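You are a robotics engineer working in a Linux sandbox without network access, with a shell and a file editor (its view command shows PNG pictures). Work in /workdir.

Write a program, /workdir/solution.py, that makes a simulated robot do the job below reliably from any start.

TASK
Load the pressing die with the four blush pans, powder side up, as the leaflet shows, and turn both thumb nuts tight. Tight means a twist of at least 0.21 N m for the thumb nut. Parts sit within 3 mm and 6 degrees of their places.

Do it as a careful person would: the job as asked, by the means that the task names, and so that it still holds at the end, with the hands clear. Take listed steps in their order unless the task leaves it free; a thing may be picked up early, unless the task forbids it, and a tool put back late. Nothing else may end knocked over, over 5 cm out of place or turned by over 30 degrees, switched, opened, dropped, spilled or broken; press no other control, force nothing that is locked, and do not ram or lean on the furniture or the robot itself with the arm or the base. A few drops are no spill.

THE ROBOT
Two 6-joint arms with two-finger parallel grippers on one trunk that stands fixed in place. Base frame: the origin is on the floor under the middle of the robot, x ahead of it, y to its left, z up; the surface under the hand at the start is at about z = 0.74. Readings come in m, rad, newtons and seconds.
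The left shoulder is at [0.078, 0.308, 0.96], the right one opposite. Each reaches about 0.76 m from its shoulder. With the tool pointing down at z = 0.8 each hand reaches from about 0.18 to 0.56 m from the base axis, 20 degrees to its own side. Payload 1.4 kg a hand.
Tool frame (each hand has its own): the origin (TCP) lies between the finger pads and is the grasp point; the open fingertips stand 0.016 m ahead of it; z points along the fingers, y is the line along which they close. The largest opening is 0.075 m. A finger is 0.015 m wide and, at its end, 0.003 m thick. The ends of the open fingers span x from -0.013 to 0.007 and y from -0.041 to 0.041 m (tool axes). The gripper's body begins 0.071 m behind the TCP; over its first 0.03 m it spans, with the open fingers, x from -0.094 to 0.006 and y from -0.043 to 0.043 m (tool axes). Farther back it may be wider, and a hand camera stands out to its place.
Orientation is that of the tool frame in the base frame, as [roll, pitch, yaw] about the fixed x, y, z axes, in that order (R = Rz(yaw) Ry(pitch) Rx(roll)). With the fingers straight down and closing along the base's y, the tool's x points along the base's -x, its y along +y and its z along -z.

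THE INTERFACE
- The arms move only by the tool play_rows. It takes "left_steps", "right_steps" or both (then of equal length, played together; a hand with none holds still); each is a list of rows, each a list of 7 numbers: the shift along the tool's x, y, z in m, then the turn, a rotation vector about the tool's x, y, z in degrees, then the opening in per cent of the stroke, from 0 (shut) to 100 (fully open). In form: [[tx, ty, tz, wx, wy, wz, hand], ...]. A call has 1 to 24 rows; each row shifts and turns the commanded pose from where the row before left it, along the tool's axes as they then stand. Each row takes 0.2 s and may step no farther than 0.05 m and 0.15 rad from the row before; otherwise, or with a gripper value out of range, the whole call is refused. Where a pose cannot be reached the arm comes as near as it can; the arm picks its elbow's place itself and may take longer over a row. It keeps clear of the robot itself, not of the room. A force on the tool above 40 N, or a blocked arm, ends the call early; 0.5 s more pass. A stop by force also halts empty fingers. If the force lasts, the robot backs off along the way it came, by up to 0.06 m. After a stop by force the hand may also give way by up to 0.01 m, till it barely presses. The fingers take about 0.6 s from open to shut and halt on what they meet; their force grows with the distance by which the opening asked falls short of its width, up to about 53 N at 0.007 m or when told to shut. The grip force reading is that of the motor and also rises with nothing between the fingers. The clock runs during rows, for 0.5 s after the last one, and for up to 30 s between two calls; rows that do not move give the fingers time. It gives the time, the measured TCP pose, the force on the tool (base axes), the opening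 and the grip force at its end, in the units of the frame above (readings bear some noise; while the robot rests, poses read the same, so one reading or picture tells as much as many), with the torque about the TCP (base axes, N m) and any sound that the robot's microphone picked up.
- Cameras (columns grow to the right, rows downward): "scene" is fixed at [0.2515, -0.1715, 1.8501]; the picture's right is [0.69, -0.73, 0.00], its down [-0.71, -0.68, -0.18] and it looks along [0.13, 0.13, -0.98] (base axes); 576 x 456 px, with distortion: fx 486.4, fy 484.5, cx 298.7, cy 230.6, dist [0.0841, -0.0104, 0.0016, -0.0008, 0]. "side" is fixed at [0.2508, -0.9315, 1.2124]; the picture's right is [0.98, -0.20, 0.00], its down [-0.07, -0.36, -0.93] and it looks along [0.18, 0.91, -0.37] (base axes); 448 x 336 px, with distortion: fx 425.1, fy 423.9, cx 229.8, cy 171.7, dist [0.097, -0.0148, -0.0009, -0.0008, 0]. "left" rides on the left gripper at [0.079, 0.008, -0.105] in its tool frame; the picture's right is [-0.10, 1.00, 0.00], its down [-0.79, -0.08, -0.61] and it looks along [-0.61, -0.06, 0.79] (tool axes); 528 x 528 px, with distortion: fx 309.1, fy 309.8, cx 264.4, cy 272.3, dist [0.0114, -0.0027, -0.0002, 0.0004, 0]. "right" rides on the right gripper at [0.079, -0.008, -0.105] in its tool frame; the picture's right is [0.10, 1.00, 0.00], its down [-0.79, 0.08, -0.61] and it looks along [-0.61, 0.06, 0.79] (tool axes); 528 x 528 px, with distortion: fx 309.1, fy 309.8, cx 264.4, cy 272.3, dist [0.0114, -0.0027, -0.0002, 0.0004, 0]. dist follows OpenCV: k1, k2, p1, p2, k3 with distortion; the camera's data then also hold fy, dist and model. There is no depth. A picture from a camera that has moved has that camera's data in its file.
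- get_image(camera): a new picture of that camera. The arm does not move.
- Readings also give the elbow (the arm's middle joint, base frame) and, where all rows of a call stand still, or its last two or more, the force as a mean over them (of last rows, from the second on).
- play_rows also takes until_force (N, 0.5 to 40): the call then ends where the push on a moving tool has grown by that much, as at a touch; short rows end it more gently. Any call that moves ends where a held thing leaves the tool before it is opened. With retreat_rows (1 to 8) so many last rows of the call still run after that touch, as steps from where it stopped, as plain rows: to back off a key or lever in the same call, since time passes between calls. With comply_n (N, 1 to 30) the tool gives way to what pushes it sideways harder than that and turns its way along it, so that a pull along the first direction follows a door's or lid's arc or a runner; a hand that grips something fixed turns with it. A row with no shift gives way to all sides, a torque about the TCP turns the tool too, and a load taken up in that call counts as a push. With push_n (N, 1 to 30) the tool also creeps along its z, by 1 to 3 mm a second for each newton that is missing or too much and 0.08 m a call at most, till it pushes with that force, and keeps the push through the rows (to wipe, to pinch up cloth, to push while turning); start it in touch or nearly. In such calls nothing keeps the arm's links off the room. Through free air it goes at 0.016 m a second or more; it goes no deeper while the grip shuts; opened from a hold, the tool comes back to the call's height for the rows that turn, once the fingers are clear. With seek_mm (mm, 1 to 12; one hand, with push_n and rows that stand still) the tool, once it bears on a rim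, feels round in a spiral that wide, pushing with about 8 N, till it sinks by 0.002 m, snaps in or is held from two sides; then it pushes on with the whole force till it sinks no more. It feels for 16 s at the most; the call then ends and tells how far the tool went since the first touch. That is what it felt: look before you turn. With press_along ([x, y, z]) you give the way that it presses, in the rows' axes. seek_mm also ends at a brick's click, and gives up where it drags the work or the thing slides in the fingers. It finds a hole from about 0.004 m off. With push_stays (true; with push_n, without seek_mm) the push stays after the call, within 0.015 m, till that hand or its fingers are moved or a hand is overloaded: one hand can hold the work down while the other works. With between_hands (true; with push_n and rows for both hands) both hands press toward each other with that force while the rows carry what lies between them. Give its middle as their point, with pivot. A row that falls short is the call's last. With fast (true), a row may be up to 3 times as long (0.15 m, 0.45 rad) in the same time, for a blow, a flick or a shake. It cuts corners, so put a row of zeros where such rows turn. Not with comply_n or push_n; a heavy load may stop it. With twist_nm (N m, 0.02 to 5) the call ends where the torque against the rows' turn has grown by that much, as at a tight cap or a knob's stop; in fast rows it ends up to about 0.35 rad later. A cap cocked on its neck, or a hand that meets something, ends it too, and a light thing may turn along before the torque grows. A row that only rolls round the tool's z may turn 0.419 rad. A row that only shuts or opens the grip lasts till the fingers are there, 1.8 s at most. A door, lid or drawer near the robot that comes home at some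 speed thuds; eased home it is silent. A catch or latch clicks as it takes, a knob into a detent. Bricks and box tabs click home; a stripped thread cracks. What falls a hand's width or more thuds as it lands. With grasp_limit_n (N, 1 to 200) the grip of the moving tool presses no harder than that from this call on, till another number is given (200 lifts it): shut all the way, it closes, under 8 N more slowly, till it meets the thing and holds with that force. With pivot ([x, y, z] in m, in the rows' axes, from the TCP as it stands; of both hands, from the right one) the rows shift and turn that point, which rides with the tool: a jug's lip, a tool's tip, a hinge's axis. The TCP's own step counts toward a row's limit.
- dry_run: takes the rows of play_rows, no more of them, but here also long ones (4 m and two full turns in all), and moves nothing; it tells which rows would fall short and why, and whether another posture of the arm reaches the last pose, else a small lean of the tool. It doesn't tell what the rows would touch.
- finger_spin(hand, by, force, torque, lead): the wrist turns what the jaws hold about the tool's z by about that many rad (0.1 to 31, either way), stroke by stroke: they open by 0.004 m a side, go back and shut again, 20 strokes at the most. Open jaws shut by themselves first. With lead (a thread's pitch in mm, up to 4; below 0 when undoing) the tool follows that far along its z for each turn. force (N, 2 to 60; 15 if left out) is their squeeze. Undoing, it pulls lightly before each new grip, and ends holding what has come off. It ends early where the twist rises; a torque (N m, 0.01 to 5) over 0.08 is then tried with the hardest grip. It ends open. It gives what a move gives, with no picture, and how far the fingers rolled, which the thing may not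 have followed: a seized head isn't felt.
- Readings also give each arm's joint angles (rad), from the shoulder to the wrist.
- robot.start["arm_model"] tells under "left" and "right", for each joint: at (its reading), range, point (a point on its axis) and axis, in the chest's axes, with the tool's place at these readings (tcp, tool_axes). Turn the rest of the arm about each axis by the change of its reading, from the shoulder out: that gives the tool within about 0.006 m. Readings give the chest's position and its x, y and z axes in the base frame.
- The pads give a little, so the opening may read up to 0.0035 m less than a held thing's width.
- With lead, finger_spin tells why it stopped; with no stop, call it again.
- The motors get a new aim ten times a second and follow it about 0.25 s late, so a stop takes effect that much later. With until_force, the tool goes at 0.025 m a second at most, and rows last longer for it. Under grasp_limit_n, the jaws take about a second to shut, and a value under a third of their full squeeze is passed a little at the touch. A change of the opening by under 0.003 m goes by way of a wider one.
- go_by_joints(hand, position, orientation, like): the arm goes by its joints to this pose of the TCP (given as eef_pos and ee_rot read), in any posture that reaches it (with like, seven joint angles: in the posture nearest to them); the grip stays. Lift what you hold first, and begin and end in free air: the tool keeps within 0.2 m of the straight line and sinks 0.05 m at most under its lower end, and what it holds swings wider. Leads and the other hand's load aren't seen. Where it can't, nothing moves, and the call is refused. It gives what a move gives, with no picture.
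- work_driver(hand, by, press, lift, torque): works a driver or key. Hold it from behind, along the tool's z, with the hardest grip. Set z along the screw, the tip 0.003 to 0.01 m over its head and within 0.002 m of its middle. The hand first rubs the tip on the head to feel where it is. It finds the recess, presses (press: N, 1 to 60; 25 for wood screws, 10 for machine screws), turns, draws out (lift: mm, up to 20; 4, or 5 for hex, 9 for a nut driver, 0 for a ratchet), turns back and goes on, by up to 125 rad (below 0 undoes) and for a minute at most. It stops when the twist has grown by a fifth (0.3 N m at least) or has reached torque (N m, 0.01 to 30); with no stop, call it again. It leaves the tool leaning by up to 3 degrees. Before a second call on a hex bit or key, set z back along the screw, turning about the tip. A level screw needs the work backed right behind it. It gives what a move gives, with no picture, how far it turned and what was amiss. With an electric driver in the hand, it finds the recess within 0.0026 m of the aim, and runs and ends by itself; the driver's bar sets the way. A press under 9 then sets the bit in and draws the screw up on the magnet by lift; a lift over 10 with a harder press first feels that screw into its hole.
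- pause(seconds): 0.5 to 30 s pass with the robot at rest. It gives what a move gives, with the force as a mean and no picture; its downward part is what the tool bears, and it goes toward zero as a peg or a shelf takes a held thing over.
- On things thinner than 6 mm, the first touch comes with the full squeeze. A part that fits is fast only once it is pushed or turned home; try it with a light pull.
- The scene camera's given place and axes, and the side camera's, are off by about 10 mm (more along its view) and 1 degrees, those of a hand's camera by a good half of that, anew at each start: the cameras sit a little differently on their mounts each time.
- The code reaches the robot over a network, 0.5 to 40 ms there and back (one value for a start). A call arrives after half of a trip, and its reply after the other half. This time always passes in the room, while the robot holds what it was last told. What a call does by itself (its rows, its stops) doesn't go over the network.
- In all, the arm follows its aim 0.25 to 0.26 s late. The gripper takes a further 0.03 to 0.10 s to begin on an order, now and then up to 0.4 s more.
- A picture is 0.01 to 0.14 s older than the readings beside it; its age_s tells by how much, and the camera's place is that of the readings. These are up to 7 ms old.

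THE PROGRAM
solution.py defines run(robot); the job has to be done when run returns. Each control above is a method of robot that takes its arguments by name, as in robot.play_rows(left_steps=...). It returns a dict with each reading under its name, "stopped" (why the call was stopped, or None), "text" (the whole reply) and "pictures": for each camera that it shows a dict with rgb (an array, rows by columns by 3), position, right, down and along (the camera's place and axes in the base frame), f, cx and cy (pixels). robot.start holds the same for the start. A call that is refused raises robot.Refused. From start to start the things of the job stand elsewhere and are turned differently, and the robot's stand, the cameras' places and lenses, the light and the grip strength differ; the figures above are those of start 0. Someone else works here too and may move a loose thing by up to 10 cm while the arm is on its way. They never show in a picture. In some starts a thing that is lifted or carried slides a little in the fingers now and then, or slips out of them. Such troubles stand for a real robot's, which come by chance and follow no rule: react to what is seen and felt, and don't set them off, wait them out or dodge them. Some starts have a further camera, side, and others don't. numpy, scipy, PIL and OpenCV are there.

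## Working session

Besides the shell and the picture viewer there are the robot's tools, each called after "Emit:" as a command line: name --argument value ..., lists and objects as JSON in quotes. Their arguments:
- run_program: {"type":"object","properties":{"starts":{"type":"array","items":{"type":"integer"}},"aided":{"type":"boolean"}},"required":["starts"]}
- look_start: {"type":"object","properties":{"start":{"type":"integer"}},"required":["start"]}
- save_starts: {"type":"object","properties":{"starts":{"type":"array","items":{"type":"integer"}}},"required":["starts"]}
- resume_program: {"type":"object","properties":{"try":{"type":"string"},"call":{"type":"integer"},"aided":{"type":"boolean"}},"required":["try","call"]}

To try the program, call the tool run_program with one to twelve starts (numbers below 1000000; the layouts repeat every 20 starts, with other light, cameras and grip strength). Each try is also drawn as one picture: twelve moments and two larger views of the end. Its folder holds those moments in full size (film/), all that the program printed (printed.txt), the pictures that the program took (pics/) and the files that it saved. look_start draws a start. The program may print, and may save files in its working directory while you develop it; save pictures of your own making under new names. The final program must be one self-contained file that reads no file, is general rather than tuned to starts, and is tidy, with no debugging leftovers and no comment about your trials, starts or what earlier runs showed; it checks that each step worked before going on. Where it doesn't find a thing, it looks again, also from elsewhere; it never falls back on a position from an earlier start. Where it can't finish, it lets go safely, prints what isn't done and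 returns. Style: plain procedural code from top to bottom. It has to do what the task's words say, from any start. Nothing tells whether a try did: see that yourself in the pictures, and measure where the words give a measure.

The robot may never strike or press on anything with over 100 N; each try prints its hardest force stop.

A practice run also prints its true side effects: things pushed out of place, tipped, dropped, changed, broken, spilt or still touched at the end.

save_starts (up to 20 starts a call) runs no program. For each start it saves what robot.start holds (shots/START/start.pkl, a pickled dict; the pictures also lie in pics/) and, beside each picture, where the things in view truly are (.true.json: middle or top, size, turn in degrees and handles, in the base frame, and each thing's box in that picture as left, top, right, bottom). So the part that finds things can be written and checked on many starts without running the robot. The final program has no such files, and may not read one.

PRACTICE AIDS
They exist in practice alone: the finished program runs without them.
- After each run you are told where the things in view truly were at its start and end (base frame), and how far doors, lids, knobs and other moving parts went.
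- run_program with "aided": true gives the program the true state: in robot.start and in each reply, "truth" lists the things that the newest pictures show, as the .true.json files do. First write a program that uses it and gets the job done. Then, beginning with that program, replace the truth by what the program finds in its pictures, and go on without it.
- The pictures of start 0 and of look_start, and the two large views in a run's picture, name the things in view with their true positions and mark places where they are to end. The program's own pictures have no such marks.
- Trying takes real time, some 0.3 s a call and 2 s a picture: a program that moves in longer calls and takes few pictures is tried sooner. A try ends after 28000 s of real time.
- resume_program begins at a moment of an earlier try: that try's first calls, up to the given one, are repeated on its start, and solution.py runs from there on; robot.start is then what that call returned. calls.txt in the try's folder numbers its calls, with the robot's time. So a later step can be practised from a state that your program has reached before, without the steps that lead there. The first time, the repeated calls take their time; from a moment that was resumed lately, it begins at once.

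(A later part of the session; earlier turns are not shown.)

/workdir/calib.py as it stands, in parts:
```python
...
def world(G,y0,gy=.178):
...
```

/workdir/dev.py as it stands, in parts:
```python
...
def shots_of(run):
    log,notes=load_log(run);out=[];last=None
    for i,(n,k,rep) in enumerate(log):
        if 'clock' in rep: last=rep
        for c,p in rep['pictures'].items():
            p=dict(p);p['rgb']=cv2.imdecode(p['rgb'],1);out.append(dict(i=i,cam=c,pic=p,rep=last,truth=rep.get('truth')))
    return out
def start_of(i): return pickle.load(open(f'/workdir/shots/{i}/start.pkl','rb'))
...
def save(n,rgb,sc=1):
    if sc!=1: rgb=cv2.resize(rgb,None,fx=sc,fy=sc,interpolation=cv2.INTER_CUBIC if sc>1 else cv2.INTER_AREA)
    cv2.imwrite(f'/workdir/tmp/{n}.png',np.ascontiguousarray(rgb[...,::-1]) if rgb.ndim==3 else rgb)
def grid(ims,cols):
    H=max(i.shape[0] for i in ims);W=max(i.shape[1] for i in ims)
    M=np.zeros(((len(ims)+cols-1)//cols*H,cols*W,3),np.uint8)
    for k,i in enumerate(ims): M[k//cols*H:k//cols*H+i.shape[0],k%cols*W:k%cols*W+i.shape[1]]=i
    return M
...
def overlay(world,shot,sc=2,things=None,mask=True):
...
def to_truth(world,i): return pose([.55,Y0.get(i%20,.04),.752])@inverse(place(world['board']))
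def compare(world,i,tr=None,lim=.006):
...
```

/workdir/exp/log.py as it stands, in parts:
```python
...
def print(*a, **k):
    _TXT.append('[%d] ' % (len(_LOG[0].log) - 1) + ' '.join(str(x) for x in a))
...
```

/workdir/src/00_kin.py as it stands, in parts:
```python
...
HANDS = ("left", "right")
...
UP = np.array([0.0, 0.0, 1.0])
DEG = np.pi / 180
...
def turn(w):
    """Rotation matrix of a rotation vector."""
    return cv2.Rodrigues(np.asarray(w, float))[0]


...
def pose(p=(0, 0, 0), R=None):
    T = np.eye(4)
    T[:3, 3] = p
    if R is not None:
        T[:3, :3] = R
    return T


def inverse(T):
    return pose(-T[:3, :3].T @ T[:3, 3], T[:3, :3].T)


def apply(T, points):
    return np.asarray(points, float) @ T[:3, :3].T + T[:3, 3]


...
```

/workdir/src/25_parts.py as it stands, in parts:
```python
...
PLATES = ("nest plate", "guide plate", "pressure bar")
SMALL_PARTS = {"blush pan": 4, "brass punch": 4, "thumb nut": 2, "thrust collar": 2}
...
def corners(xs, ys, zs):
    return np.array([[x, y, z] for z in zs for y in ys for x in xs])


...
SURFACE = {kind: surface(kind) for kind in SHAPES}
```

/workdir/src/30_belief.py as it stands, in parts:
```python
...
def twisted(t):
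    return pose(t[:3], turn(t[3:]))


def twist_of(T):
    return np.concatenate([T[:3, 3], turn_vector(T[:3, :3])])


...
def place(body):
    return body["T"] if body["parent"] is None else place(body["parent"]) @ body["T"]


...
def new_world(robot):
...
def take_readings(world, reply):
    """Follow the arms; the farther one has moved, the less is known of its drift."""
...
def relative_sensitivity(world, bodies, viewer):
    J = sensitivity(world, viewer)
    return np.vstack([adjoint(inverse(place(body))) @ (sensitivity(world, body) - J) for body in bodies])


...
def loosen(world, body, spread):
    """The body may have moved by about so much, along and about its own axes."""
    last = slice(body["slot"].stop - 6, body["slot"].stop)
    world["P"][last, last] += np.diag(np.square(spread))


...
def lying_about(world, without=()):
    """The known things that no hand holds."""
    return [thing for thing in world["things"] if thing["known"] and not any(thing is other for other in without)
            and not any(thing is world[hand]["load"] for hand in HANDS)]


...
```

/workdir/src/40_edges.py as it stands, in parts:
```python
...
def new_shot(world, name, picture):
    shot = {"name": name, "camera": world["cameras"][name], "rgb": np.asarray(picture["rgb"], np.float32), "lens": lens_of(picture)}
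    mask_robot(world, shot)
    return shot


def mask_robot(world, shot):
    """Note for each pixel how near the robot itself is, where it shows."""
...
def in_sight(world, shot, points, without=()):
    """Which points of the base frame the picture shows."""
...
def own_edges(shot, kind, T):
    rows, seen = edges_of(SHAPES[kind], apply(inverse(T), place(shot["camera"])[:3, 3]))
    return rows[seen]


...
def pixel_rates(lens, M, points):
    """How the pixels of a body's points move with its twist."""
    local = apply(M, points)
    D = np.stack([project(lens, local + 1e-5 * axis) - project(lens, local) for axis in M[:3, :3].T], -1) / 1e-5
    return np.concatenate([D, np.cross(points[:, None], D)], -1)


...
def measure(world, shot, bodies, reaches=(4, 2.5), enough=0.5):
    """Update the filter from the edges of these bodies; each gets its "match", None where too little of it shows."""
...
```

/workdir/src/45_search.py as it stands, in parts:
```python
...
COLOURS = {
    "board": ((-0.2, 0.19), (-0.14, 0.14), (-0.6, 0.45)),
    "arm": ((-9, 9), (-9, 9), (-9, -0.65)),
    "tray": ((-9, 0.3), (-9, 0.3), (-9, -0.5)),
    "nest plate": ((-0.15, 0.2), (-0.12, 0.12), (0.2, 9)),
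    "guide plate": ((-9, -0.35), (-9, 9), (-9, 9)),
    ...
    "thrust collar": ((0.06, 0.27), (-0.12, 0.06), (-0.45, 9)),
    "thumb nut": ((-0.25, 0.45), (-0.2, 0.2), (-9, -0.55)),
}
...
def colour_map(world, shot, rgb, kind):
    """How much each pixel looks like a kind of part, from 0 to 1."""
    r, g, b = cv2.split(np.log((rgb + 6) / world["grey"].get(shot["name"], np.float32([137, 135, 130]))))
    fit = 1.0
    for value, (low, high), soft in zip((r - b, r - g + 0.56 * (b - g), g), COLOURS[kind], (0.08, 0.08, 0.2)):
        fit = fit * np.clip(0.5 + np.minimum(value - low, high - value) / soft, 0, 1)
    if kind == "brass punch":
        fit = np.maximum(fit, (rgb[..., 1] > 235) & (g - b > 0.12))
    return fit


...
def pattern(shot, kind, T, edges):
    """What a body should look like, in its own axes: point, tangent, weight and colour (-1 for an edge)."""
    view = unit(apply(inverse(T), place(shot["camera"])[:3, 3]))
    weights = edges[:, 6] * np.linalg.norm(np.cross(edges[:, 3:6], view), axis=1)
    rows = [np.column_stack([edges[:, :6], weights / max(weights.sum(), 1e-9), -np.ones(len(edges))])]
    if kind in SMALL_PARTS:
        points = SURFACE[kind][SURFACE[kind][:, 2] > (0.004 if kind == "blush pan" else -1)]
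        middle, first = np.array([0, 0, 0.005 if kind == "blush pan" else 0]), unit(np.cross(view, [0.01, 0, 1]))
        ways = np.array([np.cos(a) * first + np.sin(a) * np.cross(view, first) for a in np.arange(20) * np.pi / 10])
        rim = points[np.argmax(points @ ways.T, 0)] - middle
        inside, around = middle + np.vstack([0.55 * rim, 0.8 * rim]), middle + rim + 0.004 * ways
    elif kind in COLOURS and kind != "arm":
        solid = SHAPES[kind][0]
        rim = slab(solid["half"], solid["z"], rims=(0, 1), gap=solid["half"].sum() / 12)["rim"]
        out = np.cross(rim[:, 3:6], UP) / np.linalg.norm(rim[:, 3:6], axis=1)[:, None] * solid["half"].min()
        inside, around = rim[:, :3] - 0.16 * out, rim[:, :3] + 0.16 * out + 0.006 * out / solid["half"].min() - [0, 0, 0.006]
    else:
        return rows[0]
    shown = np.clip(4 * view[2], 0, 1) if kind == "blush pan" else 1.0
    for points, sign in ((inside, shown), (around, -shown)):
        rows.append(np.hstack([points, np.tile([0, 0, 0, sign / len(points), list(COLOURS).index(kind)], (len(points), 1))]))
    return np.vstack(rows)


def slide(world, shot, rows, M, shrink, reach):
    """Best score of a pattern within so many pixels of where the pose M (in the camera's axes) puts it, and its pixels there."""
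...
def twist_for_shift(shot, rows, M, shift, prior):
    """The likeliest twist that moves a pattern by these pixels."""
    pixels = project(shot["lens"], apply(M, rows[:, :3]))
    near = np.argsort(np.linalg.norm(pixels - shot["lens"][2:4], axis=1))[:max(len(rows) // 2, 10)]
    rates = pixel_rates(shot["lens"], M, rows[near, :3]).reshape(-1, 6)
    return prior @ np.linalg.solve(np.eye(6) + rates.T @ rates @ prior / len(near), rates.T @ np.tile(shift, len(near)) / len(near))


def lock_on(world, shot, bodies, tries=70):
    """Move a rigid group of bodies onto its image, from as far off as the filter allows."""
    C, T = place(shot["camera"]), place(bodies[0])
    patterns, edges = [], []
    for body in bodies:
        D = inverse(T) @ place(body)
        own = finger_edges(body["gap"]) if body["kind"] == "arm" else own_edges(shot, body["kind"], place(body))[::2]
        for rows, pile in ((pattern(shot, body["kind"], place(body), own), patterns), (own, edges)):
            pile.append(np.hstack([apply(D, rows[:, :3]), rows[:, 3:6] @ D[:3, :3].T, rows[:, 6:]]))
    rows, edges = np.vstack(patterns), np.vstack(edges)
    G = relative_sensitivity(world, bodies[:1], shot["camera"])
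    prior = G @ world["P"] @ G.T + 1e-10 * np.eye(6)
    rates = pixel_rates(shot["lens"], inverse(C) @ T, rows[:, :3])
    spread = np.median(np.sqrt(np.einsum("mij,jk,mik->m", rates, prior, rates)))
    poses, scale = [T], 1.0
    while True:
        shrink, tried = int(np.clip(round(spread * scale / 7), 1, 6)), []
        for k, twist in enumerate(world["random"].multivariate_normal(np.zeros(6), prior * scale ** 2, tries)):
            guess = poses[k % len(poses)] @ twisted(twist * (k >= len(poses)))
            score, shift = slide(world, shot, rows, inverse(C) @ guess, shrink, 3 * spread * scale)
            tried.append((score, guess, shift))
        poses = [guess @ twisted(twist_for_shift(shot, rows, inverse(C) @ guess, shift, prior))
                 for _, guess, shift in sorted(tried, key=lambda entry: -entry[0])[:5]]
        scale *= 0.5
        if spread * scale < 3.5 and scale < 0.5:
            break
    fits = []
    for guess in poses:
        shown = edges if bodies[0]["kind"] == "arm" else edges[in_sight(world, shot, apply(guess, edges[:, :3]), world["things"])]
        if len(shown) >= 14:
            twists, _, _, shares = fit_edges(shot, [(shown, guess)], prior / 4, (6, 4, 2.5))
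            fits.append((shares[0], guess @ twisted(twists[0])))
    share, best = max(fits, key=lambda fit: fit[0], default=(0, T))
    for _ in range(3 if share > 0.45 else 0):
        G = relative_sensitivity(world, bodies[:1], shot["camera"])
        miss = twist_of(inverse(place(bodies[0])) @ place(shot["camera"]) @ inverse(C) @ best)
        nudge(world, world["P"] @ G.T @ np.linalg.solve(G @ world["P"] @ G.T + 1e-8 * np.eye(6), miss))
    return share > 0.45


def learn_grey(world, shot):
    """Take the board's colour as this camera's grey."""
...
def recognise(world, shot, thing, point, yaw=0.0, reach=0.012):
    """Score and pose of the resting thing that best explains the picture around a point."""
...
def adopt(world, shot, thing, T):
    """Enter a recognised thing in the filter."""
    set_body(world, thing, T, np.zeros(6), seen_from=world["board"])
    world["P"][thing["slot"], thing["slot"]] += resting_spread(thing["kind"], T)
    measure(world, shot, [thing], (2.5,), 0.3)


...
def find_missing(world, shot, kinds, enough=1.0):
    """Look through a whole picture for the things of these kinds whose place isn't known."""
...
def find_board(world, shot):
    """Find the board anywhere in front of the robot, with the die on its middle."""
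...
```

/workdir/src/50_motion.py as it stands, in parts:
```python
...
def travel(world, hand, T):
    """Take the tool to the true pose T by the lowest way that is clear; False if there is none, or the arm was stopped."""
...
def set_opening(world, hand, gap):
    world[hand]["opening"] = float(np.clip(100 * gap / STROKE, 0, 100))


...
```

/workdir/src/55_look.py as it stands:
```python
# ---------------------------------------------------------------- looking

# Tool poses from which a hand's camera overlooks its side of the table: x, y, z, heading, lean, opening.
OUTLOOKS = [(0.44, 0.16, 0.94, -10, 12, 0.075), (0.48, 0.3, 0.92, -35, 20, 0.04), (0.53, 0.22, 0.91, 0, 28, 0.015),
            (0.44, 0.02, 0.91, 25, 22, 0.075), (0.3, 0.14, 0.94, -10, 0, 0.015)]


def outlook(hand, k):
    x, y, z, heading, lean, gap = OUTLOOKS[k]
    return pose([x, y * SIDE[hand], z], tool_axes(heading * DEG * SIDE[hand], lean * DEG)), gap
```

```bash
cd /workdir && cat >> src/55_look.py <<'EOF'
def doubt(world, shot, body):
    """By how many pixels a body may lie off its expected place in the picture."""
    G = relative_sensitivity(world, [body], shot["camera"])
    M = inverse(place(shot["camera"])) @ place(body)
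    points = apply(inverse(M), corners((-0.1, 0.1), (-0.1, 0.05), [0.22])) if body["kind"] == "board" else SURFACE[body["kind"]][::20]
    rates = pixel_rates(shot["lens"], M, points)
    return np.median(np.sqrt(np.einsum("mij,jk,mik->m", rates, G @ world["P"] @ G.T, rates)))


def look(world, name, without=()):
    """Take a picture, and learn from the board, the die and the plates in it where its camera is."""
    shot = new_shot(world, name, world["robot"].get_image(camera=name)["pictures"][name])
    if name in HANDS:
        arm = world[name]
        loosen(world, arm, [0.0002] * 3 + [0.001] * 3)
        if not arm["known"]:
            arm["known"] = lock_on(world, shot, [arm]) and measure(world, shot, [arm], enough=0.8)
            mask_robot(world, shot)
        elif arm["load"] is None:
            measure(world, shot, [arm], enough=0.7)
    if not world["board"]["known"]:
        shot["placed"] = find_board(world, shot)
        return shot
    marks = [thing for thing in lying_about(world, without) if thing["kind"] in ("board", "die", *PLATES)]
    dd = doubt(world, shot, world["board"])  #dbg
    shot["placed"] = (doubt(world, shot, world["board"]) < 4.5 or lock_on(world, shot, marks)) and measure(world, shot, marks, (7, 4, 2.5))
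    if shot["placed"]:
        learn_grey(world, shot)
    print("look", name, "doubt %.1f" % dd, [(b["kind"][:3], None if b.get("match") is None else round(float(b["match"]), 2)) for b in marks + ([arm] if name in HANDS else [])])  #dbg
    return shot


def sharpness(world, shot, thing):
    """Pixels per metre with which the picture shows a thing; 0 if much of it is hidden."""
    T = place(thing)
    seen = in_sight(world, shot, apply(T, own_edges(shot, thing["kind"], T)[:, :3]), [thing, world["board"]])
    return shot["lens"][0] / np.linalg.norm(T[:3, 3] - place(shot["camera"])[:3, 3]) if seen.mean() > 0.85 else 0.0


def review(world, shot, thing):
    """Recognise a thing anew where it is thought to lie; it counts as missing if it isn't there."""
    T = place(thing)
    score, T = recognise(world, shot, thing, T[:3, 3], np.arctan2(T[1, 0], T[0, 0]))
    print("review", thing["kind"], round(score, 2), None if T is None else ((T[:3, 3] * 1000).round(1), T[:3, 2].round(2)))  #dbg
    thing["score"] = score  #dbg
    thing["known"] = score > 0.85
    if thing["known"]:
        adopt(world, shot, thing, T)
    return thing["known"]


def take_stock(world, shot):
    """Note what a picture shows of the loose things."""
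    if shot["placed"]:
        for thing in lying_about(world):
            if thing["kind"] in SMALL_PARTS and thing["parent"] is None and sharpness(world, shot, thing) > 1.3 * thing["sharpness"]:
                review(world, shot, thing)
        find_missing(world, shot, [*PLATES, "tray", *SMALL_PARTS])


def survey(world, hand):
    """Look over the table from several sides; that also shows how this arm and its camera err."""
    for k in range(len(OUTLOOKS)):
        T, gap = outlook(hand, k)
        set_opening(world, hand, gap)
        if travel(world, hand, T):
            take_stock(world, look(world, hand))


EOF
python3 - <<'EOF'
s=open('/workdir/src/45_search.py').read()
old=s[s.index("            tried.append((score, guess, shift))"):s.index("        scale *= 0.5")]
s=s.replace(old,"""            guess = guess @ twisted(twist_for_shift(shot, rows, inverse(C) @ guess, shift, prior))
            tried.append((score - 0.004 * oddness(guess), guess))
        poses = [guess for _, guess in sorted(tried, key=lambda entry: -entry[0])[:6]]
""")
s=s.replace("""    poses, scale = [T], 1.0
""","""    poses, scale = [T], 1.0
    information = np.linalg.inv(prior + np.diag([0.002] * 3 + [0.004] * 3) ** 2)

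    def oddness(guess):
        twist = twist_of(inverse(T) @ guess)
        return twist @ information @ twist

""")
s=s.replace("fits.append((shares[0], guess @ twisted(twists[0])))","""guess = guess @ twisted(twists[0])
            fits.append((slide(world, shot, rows, inverse(C) @ guess, 1, 0)[0] - 0.002 * oddness(guess), shares[0], guess))""")
s=s.replace("share, best = max(fits, key=lambda fit: fit[0], default=(0, T))","_, share, best = max(fits, key=lambda fit: fit[0], default=(0, 0, T))")
s=s.replace("tries=70","tries=150")
s=s.replace("""    world["P"][thing["slot"], thing["slot"]] += resting""","""    thing["sharpness"] = shot["lens"][0] / np.linalg.norm(T[:3, 3] - place(shot["camera"])[:3, 3])
    world["P"][thing["slot"], thing["slot"]] += resting""")
s=s.replace('(-0.2, 0.2), (-9, -0.55))','(-0.2, 0.2), (-9, -0.42))').replace("(rgb[..., 1] > 235) & (g - b > 0.12)","(g > 0.38) & (g - b > 0.12) & (r - g < 0.5 * (g - b))")
open('/workdir/src/45_search.py','w').write(s)
EOF
cat > tmp/t_survey.py <<'EOF'
exec(open('/workdir/dev.py').read())
_p=print
if len(sys.argv)>2: print=lambda *a:0
class R(Fake):
    def get_image(s,camera): return {'pictures':{camera:s.pic}}
for i in map(int,sys.argv[1:]):
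    ss=[s for s in shots_of('008_start%d'%i) if s['i']>0];st=start_of(i);r=R(st);t0=time.time();w=new_world(r);ims=[];pl=''
    for s in ss:
        take_readings(w,s['rep']);r.pic=s['pic'];sh=look(w,s['cam']);pl+=' %d/%d'%(10*(w['board'].get('match') or 0),10*(w['die'].get('match') or 0));take_stock(w,sh);ims.append(overlay(w,sh,1))
        if s['cam']=='scene': _p(i,'scene',compare(w,i,lim=.013))
    _p(i,pl,'%.0fs'%(time.time()-t0),compare(w,i,lim=.003),[(b['kind'][-5:],round(float(b['score']),2)) for b in w['things'] if b.get('score',9)<1.2])
    save('s%d'%i,grid(ims,4))
EOF
export OMP_NUM_THREADS=1; (python3 tmp/t_survey.py 2 3 5 7 9 > tmp/o1 2>&1 &  python3 tmp/t_survey.py 12 13 15 19 23 > tmp/o2 2>&1; wait); cat tmp/o1 tmp/o2
```

```text
2 scene ['brass punch [0.515, -0.246, 0.756] err [0.9 0.5 3.7] tilt 51/90']
2  9/8 8/8 9/8 9/8 10/8 9/8 8/7 8/7 10/7 9/8 8/8 14s [] [('tray', 1.0)]
3 scene ['MISSING thrust collar']
3  9/8 9/8 9/8 8/4 9/7 9/9 9/8 9/8 9/8 9/8 8/8 16s [] [('punch', 1.16)]
5 scene ['brass punch [0.7, -0.198, 0.756] err [ 2.  -4.8 -3. ] tilt 0/90', 'thumb nut [0.442, -0.18, 0.754] err [ 0.3 -2.7 -5.5] tilt 0/57']
5  9/8 7/7 7/7 8/4 9/7 8/6 8/8 8/7 7/0 9/7 9/8 18s ['blush pan [0.312, -0.097, 0.745] err [ 0.  -4.2 -0.1] tilt 0/0', 'blush pan [0.27, -0.005, 0.745] err [-0.8 -3.4 -0.1] tilt 0/0', 'brass punch [0.7, -0.198, 0.756] err [ 2.9 -2.6  0.4] tilt 89/90', 'thrust collar [0.331, 0.013, 0.745] err [ 0.6 -3.1  0. ] tilt 0/0'] [('tray', 1.08)]
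7 scene ['blush pan [0.391, -0.124, 0.751] err [-1.  -3.9 -6. ] tilt 0/26']
7  9/8 10/7 9/7 7/7 10/7 9/8 8/8 9/7 8/7 8/8 9/7 14s ['blush pan [0.391, -0.124, 0.751] err [ 0.1  2.  -6. ] tilt 0/26', 'brass punch [0.732, -0.226, 0.756] err [ 3.5 -1.5  0.1] tilt 90/90'] []
9 scene ['blush pan [0.393, -0.008, 0.751] err [-4.9 -1.2  6. ] tilt 0/27', 'brass punch [0.713, -0.191, 0.757] err [-3.  -1.5  8. ] tilt 0/17']
9  9/8 9/8 9/8 7/7 9/7 9/8 9/9 9/8 7/6 9/8 8/8 13s [] []
12 scene ['thrust collar [0.374, -0.263, 0.745] err [-1.1 -3.  -0. ] tilt 0/180']
12  9/8 10/8 9/8 8/8 9/7 9/8 8/8 8/8 8/8 9/8 9/8 13s ['thrust collar [0.374, -0.263, 0.745] err [ 0.  -1.1  0. ] tilt 0/180'] []
13 scene ['thumb nut [0.392, 0.139, 0.754] err [174.   78.9  31.5] tilt 0/90']
13  9/7 9/8 9/8 9/7 9/7 9/8 8/8 8/8 8/7 9/8 8/8 21s ['thumb nut [0.392, 0.139, 0.754] err [ 88.  169.4  22.3] tilt 0/90'] []
15 scene []
15  9/8 10/8 9/8 7/7 10/7 8/7 9/8 9/8 9/0 9/8 9/8 15s ['blush pan [0.314, -0.048, 0.745] err [ 0.8 -3.  -0.1] tilt 0/0', 'thumb nut [0.373, -0.04, 0.748] err [ 1.6 -2.8  0.5] tilt 0/0'] []
19 scene ['thumb nut [0.455, 0.067, 0.76] err [159.8 145.3  27.5] tilt 0/0', 'MISSING thrust collar']
19  9/8 8/7 9/7 9/7 9/7 9/7 8/8 8/8 9/7 9/8 8/8 17s [] [('tray', 1.1)]
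23 scene ['MISSING thrust collar']
23  9/7 9/8 9/8 9/7 10/7 9/8 8/8 9/8 9/7 9/8 8/8 12s ['brass punch [0.576, -0.305, 0.756] err [ 0.3 -0.8 -3. ] tilt 0/90', 'thrust collar [0.573, 0.36, 0.749] err [-157.8  -86.8   12.9] tilt 89/90'] [('punch', 1.17), ('ollar', 1.04)]
```

View /workdir/tmp/s5.png

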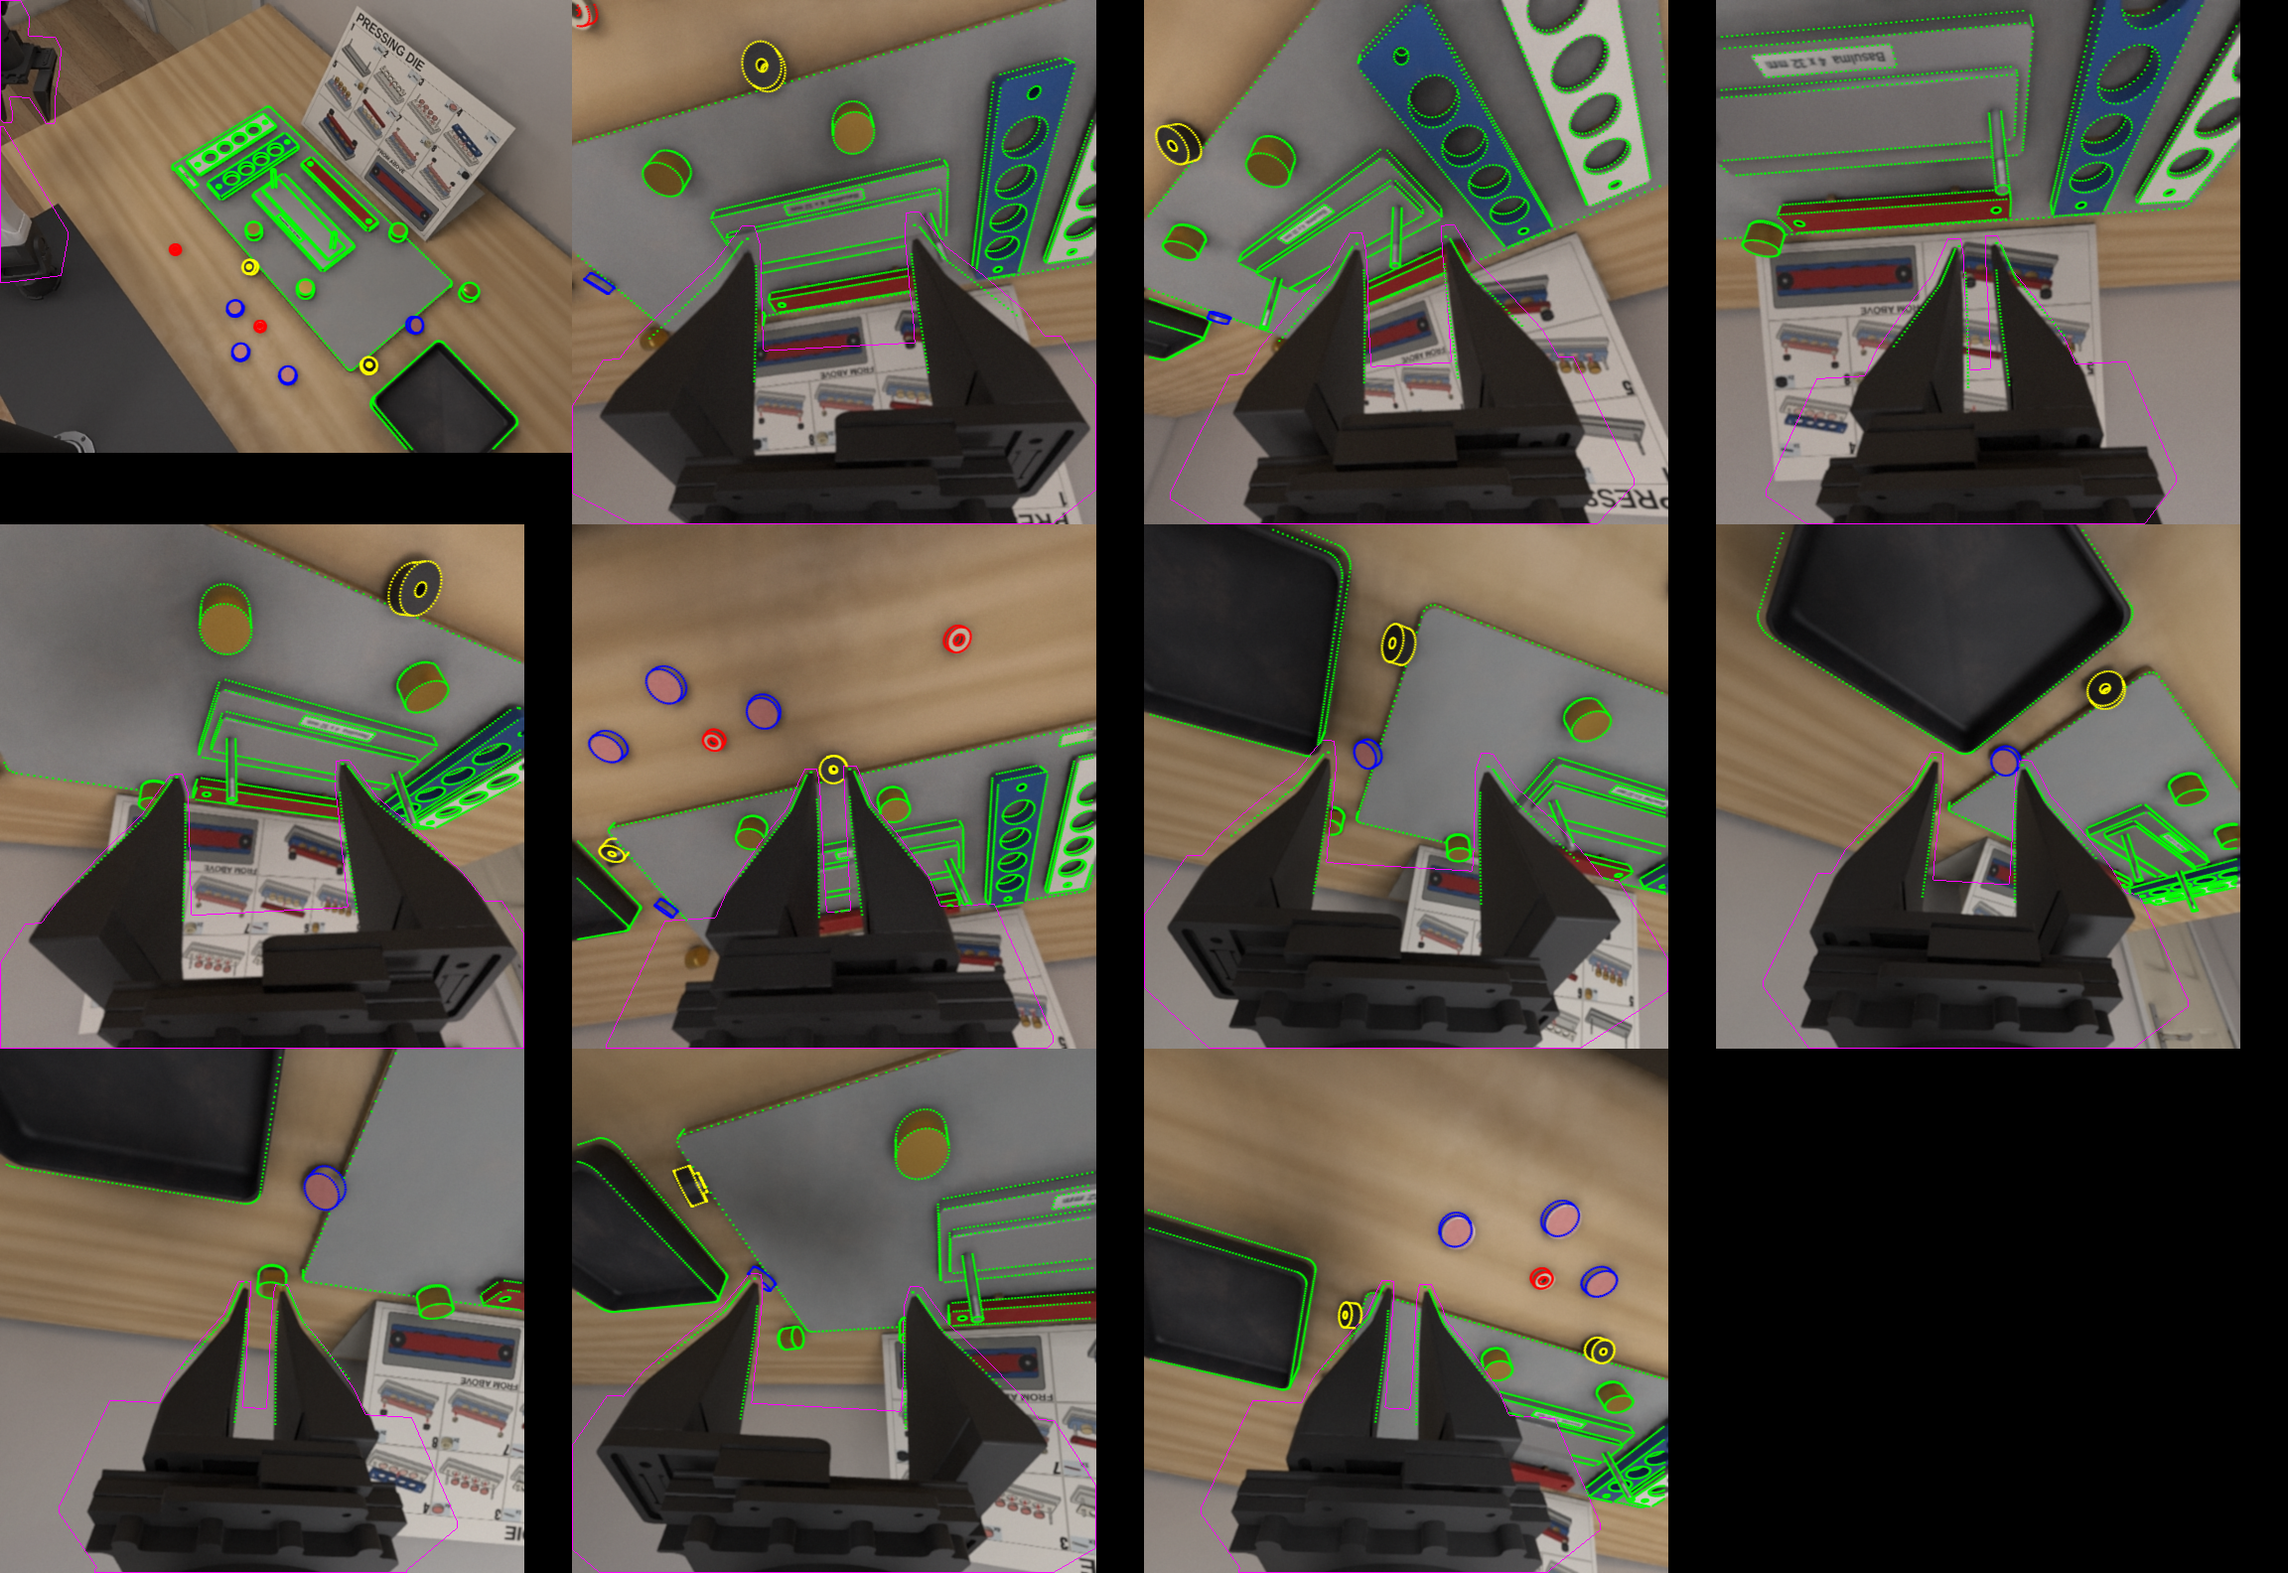

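```bash
cd /workdir && python3 - <<'EOF'
s=open('/workdir/src/45_search.py').read()
s=s.replace("""    elif kind in COLOURS and kind != "arm":""","""    elif kind == "arm":
        inward = np.sign(-edges[::2, :1] * edges[::2, 1:2]) * [0, 0.002, 0]
        inside, around = edges[::2, :3] + inward, edges[::2, :3] - inward
    elif kind in COLOURS:""")
open('/workdir/src/45_search.py','w').write(s)
s=open('/workdir/src/55_look.py').read()
s=s.replace("""            arm["known"] = lock_on""","""            shot["robot"][:] = 9.0
            arm["known"] = lock_on""")
open('/workdir/src/55_look.py','w').write(s)
s=open('/workdir/tmp/t_survey.py').read()
s=s.replace("pl+=' %d/%d'%(","pl+=' %d/%d/%d'%(10*(w.get(s['cam'],{}).get('match') or 0),").replace("    save(","    _p('   ',[(twist_of(inverse(pose([x,Y0.get(i%20,.04)+y,z],turn(UP*a*DEG)))@to_truth(w,i)@place(w[k]))*1000).round(1).tolist() for k,x,y,z,a in(('die',.545,0,.752,0),('nest plate',.55,.262,.763,90))])\n    save(").replace("        if s['cam']=='scene'","        if 0")
open('/workdir/tmp/t_survey.py','w').write(s)
EOF
export OMP_NUM_THREADS=1; (python3 tmp/t_survey.py 2 3 5 7 9 > tmp/o1 2>&1 &  python3 tmp/t_survey.py 12 13 15 19 23 > tmp/o2 2>&1; wait); cat tmp/o1 tmp/o2
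```

```text
2  0/9/8 9/8/8 9/9/8 9/9/7 10/10/8 10/9/8 9/8/7 9/9/7 9/10/7 9/9/8 10/8/8 10s [] [('tray', 1.0)]
    [[-0.2, -0.0, 0.0, -0.0, -0.0, -1.4], [1.2, -0.6, -0.4, -3.4, -5.1, -2.6]]
3  0/9/8 10/10/8 10/9/9 9/10/8 9/10/7 10/9/9 9/8/8 9/9/8 9/9/8 9/9/8 9/8/8 12s [] [('punch', 1.14)]
    [[0.1, -0.2, 0.0, -0.0, -0.0, -0.7], [0.9, -0.3, 0.2, -3.2, -2.3, -1.7]]
5  0/9/8 9/8/7 9/7/7 10/7/7 9/7/7 10/8/6 10/8/8 9/8/7 10/7/0 9/9/7 10/8/8 12s ['blush pan [0.312, -0.097, 0.745] err [ 0.9 -4.6 -0.1] tilt 0/0', 'blush pan [0.27, -0.005, 0.745] err [-0.2 -4.  -0.1] tilt 0/0', 'brass punch [0.7, -0.198, 0.756] err [ 3.5 -0.4  0.5] tilt 89/90', 'thrust collar [0.331, 0.013, 0.745] err [ 1.2 -3.6  0. ] tilt 0/0'] [('tray', 1.08), ('punch', 1.11)]
    [[0.5, 0.0, 0.1, 0.0, -0.0, 2.9], [1.1, 0.4, 0.6, -5.3, -12.2, 2.0]]
7  0/9/8 9/10/7 9/9/7 9/7/7 9/10/7 9/9/7 9/7/8 9/9/7 9/8/7 9/8/8 9/9/7 12s ['blush pan [0.391, -0.124, 0.751] err [ 0.1  2.  -6. ] tilt 0/26', 'brass punch [0.732, -0.226, 0.756] err [ 3.6 -1.5  0.1] tilt 90/90'] []
    [[0.2, -0.2, 0.0, -0.0, -0.0, -1.2], [0.7, -0.6, 0.2, -5.0, -5.6, -2.9]]
9  0/9/8 9/9/8 9/9/8 9/7/7 9/9/7 9/9/8 10/9/9 9/9/8 10/7/6 9/9/8 10/8/8 12s [] []
    [[0.1, -0.1, 0.0, -0.0, -0.0, -1.7], [1.1, -0.5, 0.0, -3.9, -7.2, -3.2]]
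12  0/9/8 9/10/8 9/9/8 9/8/8 9/9/7 9/9/8 9/8/8 9/8/8 9/8/8 9/9/8 9/9/8 11s ['thrust collar [0.374, -0.263, 0.745] err [ 0.  -1.1  0. ] tilt 0/180'] []
    [[0.1, 0.1, 0.0, -0.0, -0.0, -0.4], [1.1, -0.2, 0.2, -4.2, -3.7, -1.3]]
13  0/9/7 9/9/8 9/9/8 10/9/7 9/10/7 9/9/8 10/8/8 9/8/8 10/8/7 9/9/8 10/8/8 15s ['thumb nut [0.392, 0.139, 0.754] err [ 88.  169.3  21.2] tilt 0/90'] []
    [[-0.0, 0.1, 0.0, -0.0, -0.0, -0.5], [1.1, -0.2, 0.2, -3.6, -4.1, -2.3]]
15  0/9/8 9/10/8 9/9/8 9/6/7 9/10/7 10/8/7 9/9/8 9/9/8 10/9/0 10/9/8 9/9/8 12s ['thumb nut [0.373, -0.04, 0.748] err [ 1.5 -2.7  0.5] tilt 0/0'] []
    [[0.2, 0.0, 0.1, -0.0, -0.0, 1.4], [1.4, -0.2, -0.1, -4.6, -8.3, -0.7]]
19  0/9/8 9/8/7 10/9/7 9/9/7 9/9/7 9/9/7 10/8/8 9/8/8 9/9/7 9/9/8 10/8/8 13s [] [('tray', 1.1)]
    [[-0.0, -0.4, 0.0, -0.0, -0.0, -1.7], [0.5, -0.5, 0.5, -1.6, -7.0, -2.2]]
23  0/9/7 9/9/8 9/9/8 9/9/7 9/10/7 10/9/8 9/9/8 9/7/8 9/9/7 10/9/8 10/8/8 12s ['brass punch [0.576, -0.305, 0.756] err [ 0.6 -0.9 -3. ] tilt 0/90', 'thrust collar [0.573, 0.36, 0.749] err [-157.1  -86.9   13. ] tilt 89/90'] [('punch', 1.17), ('ollar', 1.03)]
    [[0.2, -0.4, 0.0, -0.0, -0.0, 0.3], [0.6, -0.1, 0.5, -1.9, -3.6, -0.2]]
```

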